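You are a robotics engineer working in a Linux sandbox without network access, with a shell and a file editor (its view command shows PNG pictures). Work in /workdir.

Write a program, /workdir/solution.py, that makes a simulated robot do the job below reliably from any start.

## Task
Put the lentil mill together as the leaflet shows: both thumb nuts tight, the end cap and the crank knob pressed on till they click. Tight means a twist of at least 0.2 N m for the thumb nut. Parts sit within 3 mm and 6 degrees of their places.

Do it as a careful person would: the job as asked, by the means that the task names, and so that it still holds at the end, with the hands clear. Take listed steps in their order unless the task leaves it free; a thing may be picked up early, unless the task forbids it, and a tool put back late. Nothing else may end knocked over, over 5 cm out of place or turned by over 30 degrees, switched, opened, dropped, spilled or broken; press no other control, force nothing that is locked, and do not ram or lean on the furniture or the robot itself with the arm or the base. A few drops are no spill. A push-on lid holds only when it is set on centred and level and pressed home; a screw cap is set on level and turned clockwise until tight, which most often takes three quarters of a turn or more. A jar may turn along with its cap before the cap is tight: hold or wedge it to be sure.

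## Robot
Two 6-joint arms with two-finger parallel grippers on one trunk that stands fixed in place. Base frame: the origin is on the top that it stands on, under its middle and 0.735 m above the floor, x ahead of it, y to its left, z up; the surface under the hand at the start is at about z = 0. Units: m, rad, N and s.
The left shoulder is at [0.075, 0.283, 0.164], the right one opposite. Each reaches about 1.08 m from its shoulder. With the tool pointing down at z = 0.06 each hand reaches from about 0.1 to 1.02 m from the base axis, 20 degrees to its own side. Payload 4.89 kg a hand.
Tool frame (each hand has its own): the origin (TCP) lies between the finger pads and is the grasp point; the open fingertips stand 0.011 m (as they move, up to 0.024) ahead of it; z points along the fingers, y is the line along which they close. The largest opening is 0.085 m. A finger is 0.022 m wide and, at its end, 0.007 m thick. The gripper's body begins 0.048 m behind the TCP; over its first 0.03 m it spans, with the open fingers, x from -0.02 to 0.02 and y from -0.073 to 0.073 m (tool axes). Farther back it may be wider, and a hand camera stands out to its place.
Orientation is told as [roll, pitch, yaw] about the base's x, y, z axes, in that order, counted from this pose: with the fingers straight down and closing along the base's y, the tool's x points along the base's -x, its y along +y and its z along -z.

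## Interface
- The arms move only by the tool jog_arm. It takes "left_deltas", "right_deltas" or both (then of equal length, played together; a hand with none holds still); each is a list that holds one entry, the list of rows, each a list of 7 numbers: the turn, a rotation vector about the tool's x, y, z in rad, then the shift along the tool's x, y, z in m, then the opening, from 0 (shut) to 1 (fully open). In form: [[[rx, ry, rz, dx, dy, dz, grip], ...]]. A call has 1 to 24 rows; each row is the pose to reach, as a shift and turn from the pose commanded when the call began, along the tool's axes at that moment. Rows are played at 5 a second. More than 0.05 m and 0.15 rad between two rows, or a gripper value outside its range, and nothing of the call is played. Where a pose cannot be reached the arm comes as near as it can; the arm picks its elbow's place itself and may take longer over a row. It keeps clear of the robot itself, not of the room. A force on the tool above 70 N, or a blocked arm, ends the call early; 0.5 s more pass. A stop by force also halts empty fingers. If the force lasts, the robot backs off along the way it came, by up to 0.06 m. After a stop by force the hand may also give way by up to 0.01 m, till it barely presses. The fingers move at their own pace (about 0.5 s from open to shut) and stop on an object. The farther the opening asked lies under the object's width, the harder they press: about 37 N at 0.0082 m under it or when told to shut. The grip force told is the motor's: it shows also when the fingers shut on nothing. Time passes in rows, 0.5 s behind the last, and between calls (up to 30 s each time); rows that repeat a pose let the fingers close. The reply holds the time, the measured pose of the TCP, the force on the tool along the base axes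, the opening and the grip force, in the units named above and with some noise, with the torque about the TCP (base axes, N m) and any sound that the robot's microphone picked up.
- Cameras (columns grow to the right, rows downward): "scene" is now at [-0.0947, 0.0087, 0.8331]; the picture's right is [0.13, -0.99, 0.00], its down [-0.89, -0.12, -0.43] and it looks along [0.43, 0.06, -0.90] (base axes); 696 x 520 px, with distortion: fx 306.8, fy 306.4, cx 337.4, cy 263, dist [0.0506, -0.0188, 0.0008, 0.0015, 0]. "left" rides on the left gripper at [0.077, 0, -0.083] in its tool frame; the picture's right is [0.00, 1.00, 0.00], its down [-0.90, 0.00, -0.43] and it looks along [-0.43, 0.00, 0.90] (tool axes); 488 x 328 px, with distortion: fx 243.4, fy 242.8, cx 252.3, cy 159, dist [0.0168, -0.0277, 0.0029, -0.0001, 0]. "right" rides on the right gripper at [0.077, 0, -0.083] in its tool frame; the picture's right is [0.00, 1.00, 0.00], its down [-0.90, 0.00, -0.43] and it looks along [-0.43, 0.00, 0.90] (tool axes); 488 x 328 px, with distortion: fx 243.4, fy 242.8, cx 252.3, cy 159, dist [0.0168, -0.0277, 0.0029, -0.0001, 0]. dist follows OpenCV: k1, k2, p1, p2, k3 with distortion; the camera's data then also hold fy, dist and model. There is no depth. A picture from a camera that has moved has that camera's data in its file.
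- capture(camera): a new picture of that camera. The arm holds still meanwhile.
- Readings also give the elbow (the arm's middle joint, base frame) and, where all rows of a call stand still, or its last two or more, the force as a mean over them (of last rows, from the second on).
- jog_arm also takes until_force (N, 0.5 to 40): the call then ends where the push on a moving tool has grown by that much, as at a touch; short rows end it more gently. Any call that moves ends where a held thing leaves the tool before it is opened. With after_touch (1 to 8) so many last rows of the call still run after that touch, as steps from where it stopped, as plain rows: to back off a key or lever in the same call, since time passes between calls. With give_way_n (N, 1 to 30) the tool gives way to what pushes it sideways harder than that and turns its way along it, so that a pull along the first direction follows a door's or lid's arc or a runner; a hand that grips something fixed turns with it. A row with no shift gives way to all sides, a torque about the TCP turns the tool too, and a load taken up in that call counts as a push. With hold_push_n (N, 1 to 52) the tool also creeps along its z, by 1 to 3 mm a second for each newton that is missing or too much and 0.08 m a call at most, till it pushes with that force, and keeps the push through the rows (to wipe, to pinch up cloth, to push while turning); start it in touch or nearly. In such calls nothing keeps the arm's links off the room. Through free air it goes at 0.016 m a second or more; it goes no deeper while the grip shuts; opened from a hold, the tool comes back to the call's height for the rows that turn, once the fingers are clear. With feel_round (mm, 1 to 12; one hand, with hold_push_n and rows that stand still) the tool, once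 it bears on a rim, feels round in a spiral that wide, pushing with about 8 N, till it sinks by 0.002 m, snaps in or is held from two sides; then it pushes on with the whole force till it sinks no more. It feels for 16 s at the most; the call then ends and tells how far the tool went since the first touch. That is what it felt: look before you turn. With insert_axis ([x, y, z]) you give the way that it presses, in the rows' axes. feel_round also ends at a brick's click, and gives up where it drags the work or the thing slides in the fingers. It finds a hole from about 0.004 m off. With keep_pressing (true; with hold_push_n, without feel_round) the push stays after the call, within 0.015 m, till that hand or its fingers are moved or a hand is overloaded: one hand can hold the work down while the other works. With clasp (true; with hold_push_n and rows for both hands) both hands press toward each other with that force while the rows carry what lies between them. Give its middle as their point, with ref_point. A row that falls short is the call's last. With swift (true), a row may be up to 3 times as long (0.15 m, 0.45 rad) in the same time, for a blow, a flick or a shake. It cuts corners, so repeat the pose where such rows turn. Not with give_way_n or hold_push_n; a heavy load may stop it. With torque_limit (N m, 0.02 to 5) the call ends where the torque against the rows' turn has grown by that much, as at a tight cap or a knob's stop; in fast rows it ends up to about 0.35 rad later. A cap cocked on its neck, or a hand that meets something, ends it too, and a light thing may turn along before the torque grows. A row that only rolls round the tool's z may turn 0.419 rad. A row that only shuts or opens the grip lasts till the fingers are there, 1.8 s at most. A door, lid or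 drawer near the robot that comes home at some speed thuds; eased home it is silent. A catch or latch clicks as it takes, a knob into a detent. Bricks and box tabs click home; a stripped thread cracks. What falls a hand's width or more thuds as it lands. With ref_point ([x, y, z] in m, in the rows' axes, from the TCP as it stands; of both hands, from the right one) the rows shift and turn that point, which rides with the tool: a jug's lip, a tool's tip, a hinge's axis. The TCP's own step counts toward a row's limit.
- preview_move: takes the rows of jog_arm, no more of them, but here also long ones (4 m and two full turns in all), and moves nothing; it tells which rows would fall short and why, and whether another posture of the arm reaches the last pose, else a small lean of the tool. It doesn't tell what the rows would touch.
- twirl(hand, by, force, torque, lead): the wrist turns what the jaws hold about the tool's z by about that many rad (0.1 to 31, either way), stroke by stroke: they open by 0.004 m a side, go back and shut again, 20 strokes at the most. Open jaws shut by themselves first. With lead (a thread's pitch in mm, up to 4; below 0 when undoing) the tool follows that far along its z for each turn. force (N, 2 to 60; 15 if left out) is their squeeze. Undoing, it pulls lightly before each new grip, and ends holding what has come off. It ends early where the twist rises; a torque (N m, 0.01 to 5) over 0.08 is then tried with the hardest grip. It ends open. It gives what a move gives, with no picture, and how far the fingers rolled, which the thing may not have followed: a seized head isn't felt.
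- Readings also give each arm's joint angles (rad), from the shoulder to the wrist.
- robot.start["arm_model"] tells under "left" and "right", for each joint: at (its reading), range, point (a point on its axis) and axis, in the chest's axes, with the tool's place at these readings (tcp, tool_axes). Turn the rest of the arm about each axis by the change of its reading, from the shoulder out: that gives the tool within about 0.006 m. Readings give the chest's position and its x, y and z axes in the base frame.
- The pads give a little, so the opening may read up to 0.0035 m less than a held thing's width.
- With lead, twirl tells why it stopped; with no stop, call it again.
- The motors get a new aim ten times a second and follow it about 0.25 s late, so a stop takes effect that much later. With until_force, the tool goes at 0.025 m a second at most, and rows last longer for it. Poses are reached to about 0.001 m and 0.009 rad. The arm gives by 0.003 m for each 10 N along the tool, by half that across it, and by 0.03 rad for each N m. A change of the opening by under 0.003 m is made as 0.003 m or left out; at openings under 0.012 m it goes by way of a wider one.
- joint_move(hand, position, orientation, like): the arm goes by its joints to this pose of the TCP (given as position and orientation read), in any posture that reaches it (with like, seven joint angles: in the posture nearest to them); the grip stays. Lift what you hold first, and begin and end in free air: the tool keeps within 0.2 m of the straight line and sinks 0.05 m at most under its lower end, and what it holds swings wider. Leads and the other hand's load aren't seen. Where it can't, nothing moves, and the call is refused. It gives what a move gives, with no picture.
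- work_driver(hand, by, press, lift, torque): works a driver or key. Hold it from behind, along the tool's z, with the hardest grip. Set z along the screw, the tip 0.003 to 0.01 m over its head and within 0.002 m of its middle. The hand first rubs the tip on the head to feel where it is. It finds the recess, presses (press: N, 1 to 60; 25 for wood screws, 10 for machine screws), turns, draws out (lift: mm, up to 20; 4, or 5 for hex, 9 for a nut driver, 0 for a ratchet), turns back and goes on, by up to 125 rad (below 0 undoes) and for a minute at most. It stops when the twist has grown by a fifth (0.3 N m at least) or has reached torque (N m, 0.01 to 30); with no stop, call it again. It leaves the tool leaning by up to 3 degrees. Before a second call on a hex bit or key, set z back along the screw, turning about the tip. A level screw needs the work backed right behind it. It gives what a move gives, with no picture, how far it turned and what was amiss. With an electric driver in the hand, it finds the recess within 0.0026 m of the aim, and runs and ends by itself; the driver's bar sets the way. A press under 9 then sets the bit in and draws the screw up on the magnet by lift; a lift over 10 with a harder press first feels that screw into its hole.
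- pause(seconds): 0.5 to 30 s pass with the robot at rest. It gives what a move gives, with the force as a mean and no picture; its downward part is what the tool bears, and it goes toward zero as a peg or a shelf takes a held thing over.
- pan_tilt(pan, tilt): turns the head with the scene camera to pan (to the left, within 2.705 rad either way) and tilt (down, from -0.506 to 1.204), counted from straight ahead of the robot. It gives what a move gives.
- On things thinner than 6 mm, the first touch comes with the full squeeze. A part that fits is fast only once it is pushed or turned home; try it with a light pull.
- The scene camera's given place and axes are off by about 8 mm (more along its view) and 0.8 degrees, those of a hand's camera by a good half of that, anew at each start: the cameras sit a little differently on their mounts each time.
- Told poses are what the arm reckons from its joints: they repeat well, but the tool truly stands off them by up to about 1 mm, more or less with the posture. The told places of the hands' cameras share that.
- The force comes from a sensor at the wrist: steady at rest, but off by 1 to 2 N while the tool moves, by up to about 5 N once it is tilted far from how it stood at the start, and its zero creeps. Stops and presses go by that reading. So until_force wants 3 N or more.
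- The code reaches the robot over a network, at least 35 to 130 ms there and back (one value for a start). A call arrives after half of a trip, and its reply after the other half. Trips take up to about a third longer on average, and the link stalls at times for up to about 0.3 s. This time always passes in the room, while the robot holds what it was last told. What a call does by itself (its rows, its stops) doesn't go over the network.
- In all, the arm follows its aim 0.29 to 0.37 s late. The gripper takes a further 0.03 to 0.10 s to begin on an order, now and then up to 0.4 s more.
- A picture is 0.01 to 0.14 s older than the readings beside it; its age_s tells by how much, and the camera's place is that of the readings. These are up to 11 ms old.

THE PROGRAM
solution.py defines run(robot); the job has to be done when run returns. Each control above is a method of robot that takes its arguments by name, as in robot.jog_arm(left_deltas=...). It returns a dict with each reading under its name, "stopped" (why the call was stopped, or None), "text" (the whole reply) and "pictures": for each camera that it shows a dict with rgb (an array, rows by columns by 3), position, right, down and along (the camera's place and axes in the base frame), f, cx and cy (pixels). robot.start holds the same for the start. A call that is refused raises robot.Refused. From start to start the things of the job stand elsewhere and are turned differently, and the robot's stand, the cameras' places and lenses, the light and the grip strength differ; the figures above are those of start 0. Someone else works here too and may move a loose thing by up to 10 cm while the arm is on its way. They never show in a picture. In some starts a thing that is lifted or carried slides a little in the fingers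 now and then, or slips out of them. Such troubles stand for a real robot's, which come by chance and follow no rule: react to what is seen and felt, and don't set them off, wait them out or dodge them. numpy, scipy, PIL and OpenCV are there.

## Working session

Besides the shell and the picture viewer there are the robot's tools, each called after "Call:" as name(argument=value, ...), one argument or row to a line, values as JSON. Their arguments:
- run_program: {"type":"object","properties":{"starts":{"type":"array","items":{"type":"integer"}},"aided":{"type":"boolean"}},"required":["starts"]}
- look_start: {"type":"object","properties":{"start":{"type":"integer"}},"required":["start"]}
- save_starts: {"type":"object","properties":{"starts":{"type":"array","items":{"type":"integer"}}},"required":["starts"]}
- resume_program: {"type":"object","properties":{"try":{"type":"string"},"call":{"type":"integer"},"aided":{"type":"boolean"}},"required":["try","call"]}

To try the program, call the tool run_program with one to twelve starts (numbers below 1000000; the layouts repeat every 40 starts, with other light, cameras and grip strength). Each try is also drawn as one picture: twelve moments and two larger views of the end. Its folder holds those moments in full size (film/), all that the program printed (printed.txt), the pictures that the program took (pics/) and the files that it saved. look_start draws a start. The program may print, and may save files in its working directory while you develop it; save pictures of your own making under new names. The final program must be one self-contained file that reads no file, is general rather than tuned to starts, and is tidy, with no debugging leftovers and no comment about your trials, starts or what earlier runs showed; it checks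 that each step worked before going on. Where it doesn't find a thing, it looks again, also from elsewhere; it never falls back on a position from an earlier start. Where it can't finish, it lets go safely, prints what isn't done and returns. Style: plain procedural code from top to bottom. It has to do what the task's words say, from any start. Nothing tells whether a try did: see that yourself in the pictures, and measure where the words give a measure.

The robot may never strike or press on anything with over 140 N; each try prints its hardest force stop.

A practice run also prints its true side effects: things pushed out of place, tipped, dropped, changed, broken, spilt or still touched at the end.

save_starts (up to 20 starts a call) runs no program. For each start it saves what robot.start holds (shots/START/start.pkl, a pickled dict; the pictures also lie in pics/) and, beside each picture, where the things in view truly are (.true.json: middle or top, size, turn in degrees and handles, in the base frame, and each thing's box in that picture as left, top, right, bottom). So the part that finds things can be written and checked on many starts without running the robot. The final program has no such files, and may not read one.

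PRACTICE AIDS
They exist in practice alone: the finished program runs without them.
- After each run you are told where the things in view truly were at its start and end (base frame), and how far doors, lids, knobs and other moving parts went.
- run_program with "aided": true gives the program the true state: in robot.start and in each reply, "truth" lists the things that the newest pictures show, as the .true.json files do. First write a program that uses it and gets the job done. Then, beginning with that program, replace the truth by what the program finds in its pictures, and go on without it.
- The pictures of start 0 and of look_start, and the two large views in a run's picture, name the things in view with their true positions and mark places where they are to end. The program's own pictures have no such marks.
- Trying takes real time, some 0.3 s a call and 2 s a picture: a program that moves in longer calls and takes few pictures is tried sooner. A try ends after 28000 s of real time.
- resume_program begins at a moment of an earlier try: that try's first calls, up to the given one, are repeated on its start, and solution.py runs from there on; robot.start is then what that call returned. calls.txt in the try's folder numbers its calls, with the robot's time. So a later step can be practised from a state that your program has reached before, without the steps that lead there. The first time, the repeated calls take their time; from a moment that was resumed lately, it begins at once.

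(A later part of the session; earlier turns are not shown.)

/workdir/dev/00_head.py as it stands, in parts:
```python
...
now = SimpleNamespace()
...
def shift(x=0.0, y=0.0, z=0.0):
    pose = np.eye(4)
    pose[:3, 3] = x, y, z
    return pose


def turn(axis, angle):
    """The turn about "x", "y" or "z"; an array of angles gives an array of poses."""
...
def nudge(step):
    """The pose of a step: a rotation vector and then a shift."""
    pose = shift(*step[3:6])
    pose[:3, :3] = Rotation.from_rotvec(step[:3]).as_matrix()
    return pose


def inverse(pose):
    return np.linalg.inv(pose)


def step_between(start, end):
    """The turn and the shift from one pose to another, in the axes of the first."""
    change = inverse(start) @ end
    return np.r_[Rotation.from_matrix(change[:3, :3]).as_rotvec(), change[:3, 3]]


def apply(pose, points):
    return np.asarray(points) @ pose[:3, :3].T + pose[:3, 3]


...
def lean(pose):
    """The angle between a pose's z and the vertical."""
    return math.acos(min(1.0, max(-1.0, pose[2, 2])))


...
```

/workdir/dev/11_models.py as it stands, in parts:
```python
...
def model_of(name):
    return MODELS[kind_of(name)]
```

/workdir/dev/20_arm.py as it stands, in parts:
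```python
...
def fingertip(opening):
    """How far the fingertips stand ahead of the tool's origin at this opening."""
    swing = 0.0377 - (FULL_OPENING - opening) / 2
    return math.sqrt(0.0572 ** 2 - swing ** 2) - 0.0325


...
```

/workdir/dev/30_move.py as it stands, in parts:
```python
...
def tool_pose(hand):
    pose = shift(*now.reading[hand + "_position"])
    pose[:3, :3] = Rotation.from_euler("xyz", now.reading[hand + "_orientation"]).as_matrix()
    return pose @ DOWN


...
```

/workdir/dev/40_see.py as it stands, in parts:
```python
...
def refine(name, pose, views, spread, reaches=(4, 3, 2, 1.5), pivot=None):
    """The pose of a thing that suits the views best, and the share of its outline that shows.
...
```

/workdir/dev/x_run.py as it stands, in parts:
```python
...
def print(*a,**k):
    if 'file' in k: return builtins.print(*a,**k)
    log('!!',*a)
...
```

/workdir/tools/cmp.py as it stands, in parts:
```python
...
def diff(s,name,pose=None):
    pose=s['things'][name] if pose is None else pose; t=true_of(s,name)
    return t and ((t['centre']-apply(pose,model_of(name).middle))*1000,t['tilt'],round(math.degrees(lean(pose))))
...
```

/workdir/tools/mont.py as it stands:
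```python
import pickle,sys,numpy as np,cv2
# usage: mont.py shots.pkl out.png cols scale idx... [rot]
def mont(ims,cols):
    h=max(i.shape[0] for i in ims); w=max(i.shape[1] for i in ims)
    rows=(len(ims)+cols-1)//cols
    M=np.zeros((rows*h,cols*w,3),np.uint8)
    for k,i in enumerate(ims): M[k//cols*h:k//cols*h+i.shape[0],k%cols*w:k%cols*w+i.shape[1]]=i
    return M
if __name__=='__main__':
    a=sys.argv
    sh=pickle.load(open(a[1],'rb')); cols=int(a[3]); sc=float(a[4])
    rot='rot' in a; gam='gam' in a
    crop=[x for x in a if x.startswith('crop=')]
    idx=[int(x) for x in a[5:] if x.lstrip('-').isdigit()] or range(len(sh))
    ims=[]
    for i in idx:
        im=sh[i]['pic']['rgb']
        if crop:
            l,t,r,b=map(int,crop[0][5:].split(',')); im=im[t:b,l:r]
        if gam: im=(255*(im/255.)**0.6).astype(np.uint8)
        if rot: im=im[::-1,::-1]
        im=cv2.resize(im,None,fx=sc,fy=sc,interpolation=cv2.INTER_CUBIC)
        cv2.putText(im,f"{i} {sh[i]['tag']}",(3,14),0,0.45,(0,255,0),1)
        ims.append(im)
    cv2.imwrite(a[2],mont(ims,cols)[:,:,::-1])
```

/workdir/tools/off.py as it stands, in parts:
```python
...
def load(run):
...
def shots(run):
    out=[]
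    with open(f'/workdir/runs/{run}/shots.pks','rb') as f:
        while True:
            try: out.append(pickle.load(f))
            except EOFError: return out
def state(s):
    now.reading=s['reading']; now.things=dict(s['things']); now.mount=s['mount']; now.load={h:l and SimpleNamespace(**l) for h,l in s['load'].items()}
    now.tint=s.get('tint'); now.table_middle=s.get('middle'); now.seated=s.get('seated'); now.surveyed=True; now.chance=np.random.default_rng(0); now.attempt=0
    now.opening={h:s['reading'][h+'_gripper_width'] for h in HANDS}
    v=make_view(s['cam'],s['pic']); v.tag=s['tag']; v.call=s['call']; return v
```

```bash
cd /workdir && cat runs/027_start20/log.txt | cut -c1-170 | tail -75; cat tools/off.py tools/see.py tools/cmp.py
```

```text
[96 252s] pregrasp cone left 0.6902 [ 0.08  0.07  0.46  0.27 -0.15  0.06] tool [-0.49  0.12 -0.87] 0.033 3.234
[99 258s] grip 0.0338 27.4
[102 264s] mill 0.8067 [-1.08 -0.49 -0.78  0.57 -0.15 -0.15]
[102 264s] load cone 1 0.6755 [ 0.33  4.2   2.06  0.37  0.04 -1.13]
[106 278s] push cone -2.702 [-1.2 -1.5 -0.1]
[110 282s] at cone 0.6972 [ 0.99 14.84 -5.97 -0.2   0.1   0.4 ]
[110 282s] checkpoint put_on_cone cpu 84
[114 291s] inspect ring 0.6941 0.6941 [   5.45   -4.65 2090.85    0.37   -0.46    0.51]
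[116 296s] inspect ring 0.723 0.7056 0.7419 [   5.93    3.68 2094.64   -0.11   -0.23    0.08]
[120 307s] pregrasp ring left 0.7701 [-0.1  -0.01 -2.39 -0.05 -0.06  0.05] tool [-0.26  0.01 -0.97] 0.05 0.8504
[123 313s] grip 0.0502 27.6
[126 320s] mill 0.7578 [-0.27 -0.25 -1.11 -0.03 -0.26  0.01]
[126 320s] load ring 1 0.6798 [ -3.69 -89.93   0.78  -0.15   0.1    0.28]
[127 320s] mill 0.758 [-0.19 -0.19 -0.23 -0.02 -0.03 -0.02]
[129 328s] mill 0.5952 [-0.33 -0.17  3.77 -0.87 -0.63 -1.48]
[130 332s] load ring 2 0.5804 [-1.27  4.87 -4.56  0.62 -0.15 -1.17]
[134 350s] push ring 1.455 [-0.8 -1.4 -1.2]
[138 354s] at ring 0.839 [-2.56  1.25 -4.06 -0.19  0.15  1.55]
[138 354s] checkpoint put_on_ring cpu 93
[141 363s] inspect hopper 0.5467 0.5467 [ 1.54  5.11  0.94 -0.71 -0.38 -0.1 ]
[143 368s] inspect hopper 0.4416 0.5395 0.3498 [-2.87 -1.14  1.08  0.32  0.15 -0.34]
[147 385s] pregrasp hopper right 0.6953 [ 1.02 -0.12  1.15 -0.1   0.04  0.38] tool [ 0.  0. -1.] 0.068 0.7653
[150 391s] grip 0.0673 27.4
[154 400s] mill 0.6661 [-0.03 -0.22  3.92 -0.63 -0.07 -0.59]
[154 400s] load hopper 1 0.6269 [ 7.33 -4.92 -1.25  0.43  0.87 -0.61]
[158 414s] push hopper 0.2138 [0.5 0.  0.6]
[162 418s] at hopper 0.6 [ 2.83  3.02  8.28 -0.59 -0.28  0.77]
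[162 418s] checkpoint put_on_hopper cpu 102
[165 422s] inspect nut 1 0.606 0.606 [  193.37   176.07 -1561.49    -1.75     5.04    -6.81]
[167 427s] inspect nut 1 0.5507 0.5519 0.5643 [ -6.26  12.31 -60.83  -1.81   0.11  -1.92]
[170 438s] pregrasp nut 1 right 0.6557 [-7.17 27.87 -2.27 -0.1  -0.48  0.85] tool [ 0.03 -0.   -1.  ] 0.0246 1.112
[173 443s] grip 0.0247 27.6
[176 450s] mill 0.5913 [ 0.28  0.23  0.81  0.03 -0.11  0.23]
[176 450s] load nut 1 1 0.4791 [ 0.3  12.03 -1.33 -0.64  0.55  0.65]
[178 455s] push nut 1 -0.1279 [ 0.4 -0.1  0.9]
[182 460s] at nut 1 0.5209 [ 1.16  3.12 -0.51 -0.13  0.24  1.2 ]
[182 460s] checkpoint put_on_nut1 cpu 108
[186 470s] mill 0.6308 [ 0.26 -0.5  -2.17  0.57  0.26 -0.02]
[189 476s] grip 0.0247 27.3
[217 537s] turned 33
[218 537s]   <twirl> the twist at the wrist rose to the torque asked for None 7.261
[221 581s] at nut 1 0.7982 [  2.97 -10.2   -0.72  -0.37  -0.15   0.47]
[221 581s] checkpoint tighten_nut1 cpu 109
[225 592s] inspect nut 2 0.6375 0.6375 [  36.25 -139.07 2245.89   -0.87    2.5     8.59]
[227 596s] inspect nut 2 0.5982 0.5467 0.6603 [ -40.42 -210.66 1669.81    2.18    1.77   -2.05]
[230 603s] pregrasp nut 2 right 0.6178 [ -0.01   0.01 -13.48   0.08  -0.01   0.05] tool [-0.  0. -1.] 0.0246 1.111
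[233 608s] grip 0.0247 27.5
[236 613s] mill 0.698 [-1.34  1.32  4.25 -1.11 -0.54  0.25]
[236 613s] load nut 2 1 0.527 [ 4.89  4.05 -0.63  1.54  0.64 -2.05]
[238 618s] push nut 2 -1.616 [ 0.3 -0.2  0.7]
[242 623s] at nut 2 0.6443 [10.48 -3.61 -0.41  0.26 -0.34  0.06]
[242 623s] checkpoint put_on_nut2 cpu 113
[245 625s] mill 0.6784 [-0.27  0.27 -1.13  0.29 -0.22 -0.15]
[248 631s] grip 0.0247 27.9
[276 692s] turned 33
[277 692s]   <twirl> the twist at the wrist rose to the torque asked for None 3.997
[280 722s] at nut 2 0.6122 [ 10.47 -10.95   0.65  -0.04   0.02   0.8 ]
[280 722s] checkpoint tighten_nut2 cpu 113
[283 726s] inspect sleeve 0.7032 0.7032 [ -45.04  -68.24 -311.04   -0.78   -0.96   -4.18]
[285 731s] inspect sleeve 0.6406 0.5819 0.6938 [18.33 72.18 28.66  1.37  0.4   3.79]
[289 744s] pregrasp sleeve right 0.6069 [-0.01  0.    3.05  0.04 -0.06  0.09] tool [-0.  0. -1.] 0.018 1.459
[292 750s] grip 0.0171 28.1
[295 756s] mill 0.6775 [ 0.32 -0.59 -3.22  0.54 -0.2  -0.3 ]
[295 756s] load sleeve 1 0.3591 [  0.53 126.03  -0.27  -0.55   0.24   1.38]
[296 756s] mill 0.6808 [ 0.14 -0.57 -0.48  0.06  0.1  -0.1 ]
[299 761s] mill 0.639 [ 0.52 -0.42 -0.45  0.43  0.32 -0.01]
[300 765s] load sleeve 2 0.4262 [  0.3  204.     0.46   1.9    0.26  -4.91]
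[300 765s] !! put_on sleeve: the sleeve has slid too far in the fingers
[305 780s] !! put_on sleeve: neither camera can get a view
[305 780s] !! put_on sleeve: neither camera can get a view
[305 780s] !! put_on sleeve: neither camera can get a view
[305 780s] !! put_on sleeve: neither camera can get a view
[305 780s] !! put_on sleeve: neither camera can get a view
[305 780s] !! Not done: put_on sleeve, put_on crank, press_on knob, press_on cap, point_crank
[305 780s] checkpoint clear_hands cpu 122
import glob,pickle,sys,time
for f in sorted(glob.glob('/workdir/dev/[0-9]*.py')): exec(compile(open(f).read(),f,'exec'))
exec(open('/workdir/dev/x_lib.py').read())
sys.path.insert(0,'/workdir/tools')
from mont import mont
np.set_printoptions(precision=2,suppress=True,linewidth=170)
def load(run):
    sh=pickle.load(open(f'/workdir/runs/{run}/shots.pkl','rb')); TR.clear()
    now.mount={c:np.eye(4) for c in('left','right','scene')}; now.things={}; now.load={h:None for h in HANDS}
    vs=[]
    for s in sh:
        now.reading=s['reading']; v=make_view(s['cam'],s['pic']); v.tag=s['tag']; v.reading=s['reading']; vs.append(v)
        for t in s.get('truth') or []:
            if 'size' in t: TR[(t['name'],tuple(t['centre']))]=t
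    return vs
def overlay(view,shape,pose,size=300,pad=1.25,both=False,text='',gam=0.6):
    C=inverse(camera_pose(view))@pose
    sh=outline(view,shape,C); px=to_pixels(view,apply(C,shape.points[sh])); al=to_pixels(view,apply(C,shape.corners))
    c=(al.min(0)+al.max(0))/2; r=np.ptp(al,axis=0).max()/2*pad+3; k=size/(2*r)
    M=np.array([[k,0,size/2-k*c[0]],[0,k,size/2-k*c[1]]])
    im=cv2.warpAffine(view.colour,M,(size,size),flags=cv2.INTER_CUBIC)
    im=(255*(np.clip(im,0,255)/255.)**gam).astype('u1')
    for p in px@M[:,:2].T+M[:,2]: cv2.circle(im,(int(p[0]*4),int(p[1]*4)),3,(0,255,0),-1,cv2.LINE_AA,2)
    im=im[::-1,::-1].copy(); cv2.putText(im,text,(2,12),0,0.42,(255,0,255),1)
    return im
def show(ims,cols,f='a'): cv2.imwrite(f'/workdir/pics/{f}.png',mont(ims,cols)[:,:,::-1])
def shots(run):
    out=[]
    with open(f'/workdir/runs/{run}/shots.pks','rb') as f:
        while True:
            try: out.append(pickle.load(f))
            except EOFError: return out
def state(s):
    now.reading=s['reading']; now.things=dict(s['things']); now.mount=s['mount']; now.load={h:l and SimpleNamespace(**l) for h,l in s['load'].items()}
    now.tint=s.get('tint'); now.table_middle=s.get('middle'); now.seated=s.get('seated'); now.surveyed=True; now.chance=np.random.default_rng(0); now.attempt=0
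    now.opening={h:s['reading'][h+'_gripper_width'] for h in HANDS}
    v=make_view(s['cam'],s['pic']); v.tag=s['tag']; v.call=s['call']; return v
# see.py run name call... : overlays of the believed pose
exec(open('/workdir/tools/cmp.py').read().split("if __name__")[0])
ims=[]
for a in sys.argv[1:]:
    run,name,calls=a.split(':'); name=name.replace('_',' '); S=shots(run)
    for s in S:
        if str(s['call']) in calls.split(','):
            v=state(s); P=s['things'].get(name); 
            if P is None: continue
            ims.append(overlay(v,model_of(name),P,size=300,pad=2.0 if model_of(name).radius<0.03 else 1.2,text='%s %s %d'%(run[9:],name,s['call'])))
show(ims,5)
# believed vs true pose of held parts (and body) in each shot of runs
exec(open('/workdir/tools/off.py').read())
def true_of(s,name):
    c=apply(s['things'][name],model_of(name).middle)
    T=[t for t in s.get('truth') or [] if NAMES.get(t['name'])==kind_of(name) and 'size' in t]
    return min(T,key=lambda t:np.linalg.norm(t['centre']-c)) if T else None
def diff(s,name,pose=None):
    pose=s['things'][name] if pose is None else pose; t=true_of(s,name)
    return t and ((t['centre']-apply(pose,model_of(name).middle))*1000,t['tilt'],round(math.degrees(lean(pose))))
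if __name__=='__main__' and len(sys.argv)>1:
  for run in sys.argv[1:]:
    print('==',run)
    for s in shots(run):
        for h,l in s['load'].items():
            if l and (d:=diff(s,l['name'])):
                b=diff(s,'body')
                print(s['call'],s['cam'][0],l['name'],'off',d[0].round(1),'tilt true/bel',d[1],d[2],'body',b and b[0].round(1))
```

```bash
cd /workdir && timeout 500 python tools/cmp.py 027_start4 027_start5 027_start11 027_start19 027_start6 027_start20 2>&1 | cut -c1-110
```

```text
== 027_start4
56 r drawer off [ 1.5 -0.3 -1.8] tilt true/bel 0 0 body [ 0.7 -0.   0. ]
57 r drawer off [ 1.5 -0.3 -1.8] tilt true/bel 0 0 body [ 0.7  0.6 -0.8]
59 l drawer off [ 1.5 -0.1 -1.9] tilt true/bel 0 0 body [ 0.7  0.6 -0.8]
90 l spindle off [-0.1  0.2 -0.1] tilt true/bel 0 0 body [ 0.7  0.6 -0.8]
110 l cone off [ 0.6 -0.4 -0.9] tilt true/bel 0 0 body [ 0.8 -0.7 -0.2]
133 l ring off [ 0.6 -0.6 -1. ] tilt true/bel 1 0 body [ 0.8 -0.4 -0.5]
134 l ring off [ 0.6 -0.6 -1. ] tilt true/bel 1 0 body [ 0.5 -0.2 -0.5]
138 r ring off [ 0.6 -0.6 -1.1] tilt true/bel 1 0 body [ 0.5 -0.3 -0.4]
164 r hopper off [ 0.7  0.1 -0.5] tilt true/bel 0 1 body [ 0.5 -0.3 -0.4]
187 r nut 1 off [ 0.8 -0.4 -2.7] tilt true/bel 0 0 body [0.7 0.4 0.4]
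188 r nut 1 off [ 0.8 -0.4 -2.7] tilt true/bel 0 0 body [1.  0.2 0.5]
191 l nut 1 off [ 0.7 -0.3 -2.8] tilt true/bel 0 0 body [0.9 0.3 0.5]
== 027_start5
57 r drawer off [-2.7  1.4 -3.7] tilt true/bel 7 0 body [0.5 0.  0.5]
== 027_start11
54 l drawer off [ 0.1  0.3 -7.6] tilt true/bel 7 0 body [-0.4 -0.   0.2]
86 l spindle off [-0.5  0.4 -0.4] tilt true/bel 0 0 body [-0.3 -0.5 -1.2]
107 l cone off [-0.6  0.6 -0.8] tilt true/bel 0 0 body [-0.3 -0.1 -0. ]
130 l ring off [-0.1  0.1 -2.4] tilt true/bel 2 0 body [-0.4  0.  -0.4]
131 l ring off [-0.1  0.1 -2.4] tilt true/bel 2 0 body [-0.   0.3 -0.4]
135 r ring off [-0.  -0.  -2.5] tilt true/bel 2 0 body [-0.   0.2 -0.3]
== 027_start19
54 l drawer off [-0.5  0.  -1.3] tilt true/bel 0 0 body [ 1.1 -0.  -0.2]
109 l spindle off [ 0.3  0.1 -2.8] tilt true/bel 0 0 body [ 0.4 -0.1 -1.4]
129 l cone off [-0.1  0.1 -1.3] tilt true/bel 0 0 body [ 1.1 -0.3 -0.7]
151 l ring off [ 0.2 -0.3 -1.2] tilt true/bel 1 0 body [ 1.1  0.4 -0.4]
152 l ring off [ 0.2 -0.3 -1.2] tilt true/bel 1 0 body [ 1.  -0.  -0.5]
155 r ring off [ 0.2 -0.4 -1.3] tilt true/bel 1 0 body [ 1.   0.  -0.6]
== 027_start6
54 l drawer off [-1.1  0.9 -2.4] tilt true/bel 0 0 body [ 1.4  0.  -0.8]
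61 l drawer off [-0.7  0.9 -2. ] tilt true/bel 0 0 body [ 3.8  1.  -2. ]
63 r drawer off [-0.7  0.9 -2.1] tilt true/bel 0 0 body [ 2.   1.5 -2.9]
94 l spindle off [-0.8  1.5  9.7] tilt true/bel 0 0 body [ 2.   1.5 -2.9]
95 l spindle off [-0.8  1.5  9.7] tilt true/bel 0 0 body [ 0.9 -0.1 -1.8]
98 r spindle off [-0.7  1.5  9.7] tilt true/bel 0 0 body [ 0.9 -0.1 -1.7]
119 l cone off [ 0.9  0.3 -1.9] tilt true/bel 3 0 body [ 0.9 -0.1 -1.7]
120 l cone off [ 0.9  0.3 -1.9] tilt true/bel 3 0 body [ 0.5  1.2 -1.9]
122 r cone off [ 0.8  0.2 -1.9] tilt true/bel 3 0 body [ 0.5  1.2 -1.9]
127 l cone off [-0.8  1.8 -3.8] tilt true/bel 1 0 body [ 0.5  1.2 -1.9]
129 r cone off [-0.9  1.9 -3.8] tilt true/bel 1 0 body [ 0.3  1.2 -1.8]
189 l ring off [-0.   0.9 -4.1] tilt true/bel 4 0 body [ 0.3  1.2 -1.8]
190 l ring off [-0.   0.9 -4.1] tilt true/bel 4 0 body [ 0.8  0.6 -1.7]
192 r ring off [-0.1  0.7 -4.2] tilt true/bel 4 0 body [ 0.8  0.6 -1.7]
199 l ring off [ 0.8  2.5 -2.9] tilt true/bel 2 0 body [ 0.8  0.6 -1.7]
236 r hopper off [ 1.4  0.6 -1.4] tilt true/bel 1 0 body [ 0.8  1.8 -1.6]
265 l nut 1 off [-2.   0.9 -0.7] tilt true/bel 1 0 body [ 1.4  0.1 -0.2]
269 l nut 1 off [-2.2  1.8 -0.8] tilt true/bel 0 0 body [ 1.   1.1 -1.2]
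272 r nut 1 off [-2.2  1.9 -0.6] tilt true/bel 0 0 body [ 0.8  1.5 -1.6]
333 r nut 2 off [ 0.8 -0.2  0.3] tilt true/bel 0 1 body [ 0.4  0.7 -1.7]
334 r nut 2 off [ 0.8 -0.2  0.3] tilt true/bel 0 1 body [ 1.8  0.2 -1.1]
337 l nut 2 off [0.8 0.  0.3] tilt true/bel 0 1 body [ 1.8  0.2 -1. ]
342 r nut 2 off [ 1.6  0.2 -1.4] tilt true/bel 4 0 body [ 1.8  0.2 -1. ]
344 l nut 2 off [ 1.5  0.4 -1.1] tilt true/bel 4 0 body [ 1.6  0.2 -1.1]
== 027_start20
53 l drawer off [ 0.1  0.5 -1.8] tilt true/bel 0 0 body [-0.4 -0.4 -0.9]
82 l spindle off [-0.7 -0.1 -0.1] tilt true/bel 0 0 body [-0.2  0.4 -1.9]
102 l cone off [ 0.2 -0.5 -0.8] tilt true/bel 0 0 body [-0.5 -0.5 -1.2]
126 l ring off [-0.4 -0.1 -1.6] tilt true/bel 0 0 body [-0.4 -0.  -1. ]
127 l ring off [-0.4 -0.1 -0.6] tilt true/bel 0 0 body [-0.2 -0.1 -1. ]
129 r ring off [-0.5 -0.5 -0.7] tilt true/bel 0 0 body [-0.2 -0.1 -1. ]
154 r hopper off [-1.  -0.6 -1.3] tilt true/bel 0 0 body [-0.2 -0.1 -1. ]
176 r nut 1 off [-0.1 -0.4 -1. ] tilt true/bel 2 0 body [-0.1 -0.7 -0.4]
236 r nut 2 off [-1.  -1.1  0.2] tilt true/bel 0 0 body [-0.2  0.9 -0.6]
295 r sleeve off [-0.3 -0.6 -0.1] tilt true/bel 0 0 body [-0.5 -0.7 -0.8]
296 r sleeve off [-0.3 -0.6 -0.1] tilt true/bel 0 0 body [-0.3 -0.3 -0.5]
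299 l sleeve off [-0.4 -0.2 -0.1] tilt true/bel 0 0 body [-0.4 -0.3 -0.4]
```

```bash
cd /workdir && for s in 4 11 19 6; do echo == $s; grep -n -B8 '!!' runs/027_start$s/log.txt | cut -c1-150 | head -24; done
```

```text
== 4
81-[198 495s] at nut 1 0.492 [-0.14  1.2  -1.08  0.16  0.    0.78]
82-[198 495s] checkpoint put_on_nut1 cpu 104
83-[202 505s] mill 0.6691 [-0.81 -1.11  2.46 -0.19  0.12  0.76]
84-[205 510s] grip 0.0245 25.6
85-[233 573s] turned 33
86-[234 573s]   <twirl> the twist at the wrist rose to the torque asked for None 6.126
87-[237 621s] at nut 1 0.6395 [ 2.07 -1.8  -0.86 -0.85  0.22  0.19]
88-[237 621s] checkpoint tighten_nut1 cpu 105
89:[238 626s] !! put_on nut 2: neither camera can get a view
90-[241 632s] at nut 2 0.07568 [-3.7  -0.74 -0.2  -0.1   0.13  0.55]
91-[243 636s] at nut 2 0.07254 [-6.98  4.08  0.28  0.44  0.11  1.  ]
92-[245 639s] at nut 2 0.0866 [-3.15  3.91  0.41  0.25 -0.1   1.83]
93:[246 644s] !! put_on nut 2: neither camera can get a view
94-[248 649s] at nut 2 0.1389 [ 4.13 -2.45  0.76 -0.61 -0.28  0.9 ]
95-[250 652s] at nut 2 0.104 [ 4.09 -4.6   0.28 -0.99  0.53 -2.17]
96-[252 656s] at nut 2 0.0634 [-11.63  -3.83   0.12  -0.72   0.42  -0.39]
97:[254 665s] !! put_on nut 2: neither camera can get a view
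98-[256 669s] at nut 2 0.0676 [-1.18 -3.74 -0.1  -0.18 -0.02  0.56]
99-[258 673s] at nut 2 0.09921 [10.27  1.14 -0.91 -0.05  0.95  1.04]
100-[261 680s] at nut 2 0.1197 [ 0.9  -5.92  0.81  0.39  0.06  0.64]
101:[262 684s] !! put_on nut 2: neither camera can get a view
102-[264 689s] at nut 2 0.08034 [-0.46 -1.82 -0.23 -0.08 -0.26 -0.74]
103-[266 692s] at nut 2 0.08344 [  2.87 -14.75  -0.15   0.22  -0.38   0.04]
104-[268 696s] at nut 2 0.1129 [ 3.41 -6.85  0.33  0.3   0.28  0.49]
== 11
54-[135 334s] mill 0.6539 [-0.26 -0.1   0.38 -0.45  0.46 -0.07]
55-[136 340s] load ring 2 0.6174 [   0.21 -102.3     1.84    0.4     0.29    1.3 ]
56-[140 358s] push ring 1.515 [-0.4 -0.4 -2.4]
57-[144 362s] at ring 0.8327 [ 0.23 -0.78 -0.11 -0.42 -0.06  1.79]
58-[144 362s] checkpoint put_on_ring cpu 88
59-[147 371s] inspect hopper 0.813 0.813 [ 2.33 -2.46  0.02 -0.14  0.22  0.53]
60-[149 376s] inspect hopper 0.6873 0.7362 0.661 [    3.92    -5.67 -3141.26     0.62     0.27    -0.68]
61-[153 394s] pregrasp hopper right 0.08697 [-0.02  0.05 -0.05 -0.    0.   -0.  ] tool [ 0. -0. -1.] 0.068 0.7549
62:[153 394s] !! put_on hopper: the hopper is no longer where it was
63:[154 398s] !! put_on hopper: neither camera can get a view
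64:[154 398s] !! put_on hopper: neither camera can get a view
65:[154 398s] !! put_on hopper: neither camera can get a view
66:[154 398s] !! put_on hopper: neither camera can get a view
67:[154 398s] !! put_on hopper: neither camera can get a view
68:[154 398s] !! Not done: put_on hopper, put_on nut 1, tighten nut 1, put_on nut 2, tighten nut 2, put_on sleeve, put_on crank, press_on knob, press_
== 19
66-[161 420s] push ring 0.8933 [ 0.9 -0.5 -2.4]
67-[165 424s] at ring 0.7043 [ 3.2  -0.86 -6.86 -0.01 -0.12  2.29]
68-[165 424s] checkpoint put_on_ring cpu 119
69-[169 436s] inspect hopper 0.6511 0.6511 [-1.88 -3.34 -1.61  0.42 -0.34 -0.07]
70-[171 440s] inspect hopper 0.6874 0.6403 0.7235 [ 1.76  3.69  0.47 -0.03  0.16 -0.64]
71-[174 451s] pregrasp hopper right 0.7725 [ 1.68  0.17  0.59 -0.27 -0.35  0.32] tool [-0. -0. -1.] 0.068 0.7536
72-[177 457s] grip 0.0672 26.5
73-[178 457s]   <jog_arm> stopped in row 6 (right hand): the held thing left the tool; the commanded pose is now the measured one None None
74:[178 458s] !! put_on hopper: the right arm stopped: stopped in row 6 (right hand): the held thing left the tool; the commanded pose is now the meas
75:[182 467s] !! put_on hopper: neither camera can get a view
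76:[182 467s] !! put_on hopper: neither camera can get a view
77:[182 467s] !! put_on hopper: neither camera can get a view
78:[182 467s] !! put_on hopper: neither camera can get a view
79:[182 467s] !! put_on hopper: neither camera can get a view
80:[182 467s] !! Not done: put_on hopper, put_on nut 1, tighten nut 1, put_on nut 2, tighten nut 2, put_on sleeve, put_on crank, press_on knob, press_
== 6
143-[354 819s] mill 0.7259 [ 0.25 -0.55 -0.05  0.03  0.13 -0.14]
144-[357 824s] grip 0.025 24.1
145-[385 889s] turned 33
146-[386 889s]   <twirl> the twist at the wrist rose to the torque asked for None 4.451
147-[389 918s] at nut 2 0.709 [ 3.01 -8.22 -1.21 -0.06 -0.46  0.58]
148-[389 918s] checkpoint tighten_nut2 cpu 120
149-[392 922s] inspect sleeve 0.7726 0.7726 [ 19.18  -1.82 -23.66   0.24  -0.28   0.14]
150-[394 926s] inspect sleeve 0.8 0.7704 0.831 [ 18.94  -4.98 -22.91   0.27   0.25   0.16]
151:[396 934s] !! put_on sleeve: the right arm fell short
152:[397 939s] !! put_on sleeve: neither camera can get a view
153:[397 939s] !! put_on sleeve: neither camera can get a view
154:[397 939s] !! put_on sleeve: neither camera can get a view
155:[397 939s] !! put_on sleeve: neither camera can get a view
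156:[397 939s] !! put_on sleeve: neither camera can get a view
157:[397 939s] !! Not done: put_on sleeve, put_on crank, press_on knob, press_on cap, point_crank
```

```bash
cd /workdir && cat > /tmp/a.py <<'E'
exec(open('/workdir/tools/off.py').read())
c,d=pickle.load(open('runs/027_start4/cp_tighten_nut1.pkl','rb'))
for n,p in d['things'].items(): print(n,(apply(p,model_of(n).middle)*1000).round(),round(math.degrees(lean(p))))
S=shots('027_start4')
seen={}
for s in S[:16]:
    for t in s['truth'] or []:
        if 'size' in t: seen[(t['name'],tuple(t['centre']))]=t['tilt']
for k,v in seen.items(): print(k,v)
E
python /tmp/a.py; sed -n 392,398p runs/027_start6/calls.txt | cut -c1-400; head -22 runs/027_start4/log.txt | cut -c1-100
```

```text
body [315.   1.  56.] 0
leaflet [617. -19. 135.] 0
board 1 [313. 281.   4.] 0
board 2 [ 300. -349.    5.] 0
hopper [335.  -1. 117.] 0
drawer [316.   1.  29.] 0
crank [ 305. -344.   21.] 1
spindle [335.  -1. 114.] 0
holder [316. 200.  18.] 0
ring [335.  -1.  82.] 0
cone [335.  -1.  84.] 0
knob [ 202. -440.   24.] 89
nut 1 [343.  69. 113.] 0
nut 2 [ 254. -146.   14.] 1
cap [ 410. -130.   10.] 1
sleeve [ 255. -148.   12.] 19
('mill body', (0.316, 0.001, 0.056)) 0
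('flour drawer', (0.251, 0.372, 0.031)) 0
('mill spindle', (0.316, 0.201, 0.071)) 0
('grinding cone', (0.239, 0.221, 0.022)) 0
('grinding ring', (0.153, 0.223, 0.02)) 16
('mill hopper', (0.382, -0.3, 0.032)) 0
('mill crank', (0.305, -0.344, 0.021)) 0
('thumb nut', (0.394, -0.419, 0.023)) 0
('thumb nut', (0.254, -0.145, 0.013)) 0
('spindle end cap', (0.41, -0.13, 0.01)) 0
('wooden crank knob', (0.203, -0.44, 0.024)) 90
('lentil mill leaflet', (0.615, -0.019, 0.133)) 0
('mill parts board', (0.301, -0.348, 0.005)) 0
('mill parts board', (0.314, 0.281, 0.013)) 0
('spacer sleeve', (0.172, -0.377, 0.016)) 0
392 922.4 s capture
393 926.1 s jog_arm
394 926.2 s capture
395 933.1 s jog_arm
396 934.0 s jog_arm
397 938.9 s jog_arm
[1 0s] body 0.6017
[39 80s] leaflet 0.6418
[39 80s] board 1 0.5879
[39 80s] board 2 0.6058
[39 80s] hopper 0.7557
[39 80s] drawer 0.7472
[39 80s] crank 0.6839
[39 80s] spindle 0.5678
[39 80s] ring 0.7011
[39 80s] cone 0.6898
[39 80s] knob 0.6688
[39 80s] nut 1 0.619
[39 80s] nut 2 0.5465
[39 80s] cap 0.6549
[39 80s] sleeve 0.514
[39 80s] checkpoint survey cpu 58
[41 115s] inspect drawer 0.7493 0.7493 [-2.67  9.46 -4.77 -0.95 -0.33  0.59]
[43 120s] inspect drawer 0.7475 0.7457 0.7465 [-0.39 -3.58  1.41  0.22 -0.07 -0.1 ]
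[49 142s] pregrasp drawer right 0.7715 [ 0.9  -0.42 -1.17  0.09  0.09 -0.22] tool [-0. -0. -1.] 0.05
[52 148s] grip 0.056 25.6
[56 157s] mill 0.5581 [ 1.48 -0.48 -0.65  0.73  0.13  0.82]
[56 157s] load drawer 1 0.7408 [2.88 0.21 2.05 1.48 0.83 0.93]
```

```bash
cd /workdir && cat > /tmp/a.py <<'E'
exec(open('/workdir/tools/cmp.py').read().split("if __name__")[0])
for run in ['027_start4','027_start5','027_start11','027_start19','027_start6','027_start20']:
    seen=set()
    for s in shots(run):
        l=s['load'].get(s['cam'])
        if l and l['name'] not in seen:
            seen.add(l['name']); v=state(s); h=s['cam']; load=now.load[h]
            pads=tool_pose(h)@shift(z=fingertip(load.width)-0.006)@turn('y',-0.68)
            P=now.things[load.name]
            p1,s1=refine(load.name,P,[v],[0.01,0.015,0.01,0.001,0.001,0.0003],(3,2,1.5),pads)
            st1=step_between(pads,p1@inverse(P)@pads)
            fits=[refine(load.name,pads@nudge([0,a,0,x,0,0])@inverse(pads)@P,[v],[0.01,0.1,0.02,0.003,0.001,0.002],(6,4,3,2,1.5),pads) for a in (0,-.2,.2) for x in (0,-.004,.004)]
            p2,s2=max(fits,key=lambda f:f[1]); st2=step_between(pads,p2@inverse(P)@pads)
            d=diff(s,load.name)
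            print(run[9:],s['call'],'%-8s'%load.name,'%.2f'%s1,(st1*1000)[[1,3,4,5]].round(1),'%.2f'%s2,(st2*1000)[[1,3,4,5]].round(1),'true',d[1],d[0].round(1))
E
python /tmp/a.py; grep -A16 'pregrasp cone' runs/027_start6/log.txt | cut -c1-110
```

```text
4 56 drawer   0.44 [-19.6  -0.4   0.9   0. ] 0.74 [ 0.2  1.7  0.8 -0.2] true 0 [ 1.5 -0.3 -1.8]
4 90 spindle  0.63 [ 1.2 -0.4  0.3  0. ] 0.64 [ 0.9 -0.5  0.2  0.3] true 0 [-0.1  0.2 -0.1]
4 110 cone     0.67 [ 7.6 -0.2  0.2 -0. ] 0.68 [ 8.9 -0.2  0.2 -0.9] true 0 [ 0.6 -0.4 -0.9]
4 133 ring     0.66 [-3.  -0.7  0.3 -0.2] 0.67 [-1.5 -0.7  0.3 -0.3] true 1 [ 0.6 -0.6 -1. ]
4 164 hopper   0.66 [-8.9  0.3 -0.5 -0.1] 0.66 [-8.9  0.3 -0.5 -0.1] true 0 [ 0.7  0.1 -0.5]
4 187 nut 1    0.53 [ 1.6  1.7 -0.3  0.1] 0.58 [ 9.9  1.8 -0.5  1.4] true 0 [ 0.8 -0.4 -2.7]
5 57 drawer   0.26 [17.7  0.4 -0.4 -0.3] 0.34 [231.5   6.1  -0.3  -3.8] true 7 [-2.7  1.4 -3.7]
11 54 drawer   0.34 [18.6  0.3  0.2  0. ] 0.67 [108.5   2.7   0.3   3.8] true 7 [ 0.1  0.3 -7.6]
11 86 spindle  0.52 [-10.8   0.1   0.4   0. ] 0.48 [ 5.9 -1.1  0.5  0.4] true 0 [-0.5  0.4 -0.4]
11 107 cone     0.63 [ 5.1  0.6  0.5 -0.1] 0.67 [ 3.9  0.6  0.5 -1.6] true 0 [-0.6  0.6 -0.8]
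11 130 ring     0.63 [-15.7   1.2   0.4  -0. ] 0.71 [-102.4    1.4    0.3    1.3] true 2 [-0.1  0.1 -2.4]
19 54 drawer   0.66 [ 1.8 -0.2 -0.4  0.4] 0.66 [ 1.5 -0.2 -0.4  0.4] true 0 [-0.5  0.  -1.3]
19 109 spindle  0.45 [ 0.9 -0.   0.1  0. ] 0.48 [-12.5   1.    0.    0.3] true 0 [ 0.3  0.1 -2.8]
19 129 cone     0.60 [ 4.   0.  -0.3  0. ] 0.62 [ 6.   0.1 -0.3 -0.6] true 0 [-0.1  0.1 -1.3]
19 151 ring     0.59 [-3.4  0.5  0.1 -0.1] 0.62 [-109.5    0.6    0.2    1.4] true 1 [ 0.2 -0.3 -1.2]
6 54 drawer   0.63 [-0.5 -0.2 -1.3 -0.3] 0.63 [ 1.6 -0.2 -1.3 -0.7] true 0 [-1.1  0.9 -2.4]
6 94 spindle  0.35 [11.1 -0.7 -1.  -0. ] 0.41 [-34.5  -1.7  -0.9   0. ] true 0 [-0.8  1.5  9.7]
6 119 cone     0.49 [-5.5 -1.5 -1.2 -0. ] 0.61 [-48.6  -1.8  -1.3  -1.3] true 3 [ 0.9  0.3 -1.9]
6 189 ring     0.68 [-52.7   0.6  -1.7   0.3] 0.73 [-73.    0.8  -1.7   0.8] true 4 [-0.   0.9 -4.1]
6 236 hopper   0.73 [-0.3  0.1  0.5 -0.1] 0.73 [-0.2  0.1  0.5 -0.2] true 1 [ 1.4  0.6 -1.4]
6 265 nut 1    0.40 [ 2.5 -0.2 -1.2 -0. ] 0.50 [ 3.2 -0.2 -1.4 -2. ] true 1 [-2.   0.9 -0.7]
6 333 nut 2    0.58 [ 6.4 -0.2  0.6 -0. ] 0.63 [60.1 -0.2  0.6 -0.3] true 0 [ 0.8 -0.2  0.3]
20 53 drawer   0.70 [ 2.6  0.7  0.1 -0.5] 0.69 [ 2.4  0.7  0.1 -0.6] true 0 [ 0.1  0.5 -1.8]
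20 82 spindle  0.56 [-7.1 -0.7  0.4  0. ] 0.56 [-7.  -0.7  0.4  0.2] true 0 [-0.7 -0.1 -0.1]
20 102 cone     0.66 [ 2.5 -0.4  0.1 -0. ] 0.67 [-0.9 -0.5  0.  -0.9] true 0 [ 0.2 -0.5 -0.8]
20 126 ring     0.60 [-33.2  -0.    0.   -0.1] 0.68 [-87.4   0.    0.1   0.3] true 0 [-0.4 -0.1 -1.6]
20 154 hopper   0.62 [-5.6 -0.1  0.9 -0.5] 0.63 [-4.8 -0.1  0.9 -0.7] true 0 [-1.  -0.6 -1.3]
20 176 nut 1    0.47 [ 1.6 -0.1  0.7  0. ] 0.48 [31.  -0.   0.6  0.4] true 2 [-0.1 -0.4 -1. ]
20 236 nut 2    0.45 [ 3.8  0.   0.7 -0. ] 0.52 [ 7.  -0.   0.7 -1.9] true 0 [-1.  -1.1  0.2]
20 295 sleeve   0.39 [-0.1 -0.5  0.8 -0. ] 0.43 [-30.7  -0.8   0.6  -0.9] true 0 [-0.3 -0.6 -0.1]
[113 290s] pregrasp cone left 0.4984 [-43.   -23.15   9.81   0.45   0.18  -1.2 ] tool [-0.45  0.33 -0.83] 0.03
[116 296s] grip 0.0339 23.2
[119 301s] mill 0.7235 [-1.61  0.4  -5.    1.35  0.29  0.22]
[119 301s] load cone 1 0.5932 [ -4.07 -49.02  -4.46  -0.49  -1.19  -2.31]
[120 301s] mill 0.7278 [-1.26  0.24 -0.74 -0.02 -0.07 -0.08]
[122 306s] mill 0.653 [ 0.41 -0.62  6.91 -1.37 -0.43 -1.62]
[123 310s] load cone 2 0.5518 [ -6.   -45.89  -1.8   -0.18  -1.24  -2.55]
[125 315s] push cone 82.75 [-1.1 -0.1 -0.9]
[127 316s] mill 0.7199 [-0.89  0.08  0.51 -0.02  0.19 -0.09]
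[129 320s] mill 0.6498 [ 0.52 -0.59  6.24 -1.32 -0.9  -1.57]
[130 324s] load cone 2 0.5346 [ 0.09  7.22  0.16  0.05 -0.07  0.45]
[132 328s] push cone 82.35 [-1.5 -0.4 -1.8]
[135 333s] push cone 82.6 [-0.9 -0.1 -1.6]
[138 338s] push cone 82.44 [-1.   0.3 -1.8]
[141 342s] push cone 82.51 [-1.   0.3 -1.6]
[144 346s] push cone 82.64 [-0.9  0.1 -2.5]
[147 351s] push cone 82.5 [-1.  -0.1 -2. ]
```

```bash
cd /workdir && python tools/see.py 027_start20:ring:126,129 027_start11:ring:130 027_start5:drawer:57 027_start11:drawer:54 027_start6:cone:113,119 027_start20:sleeve:295 027_start6:spindle:94 027_start4:nut_1:187
```

```text
(no output)
```

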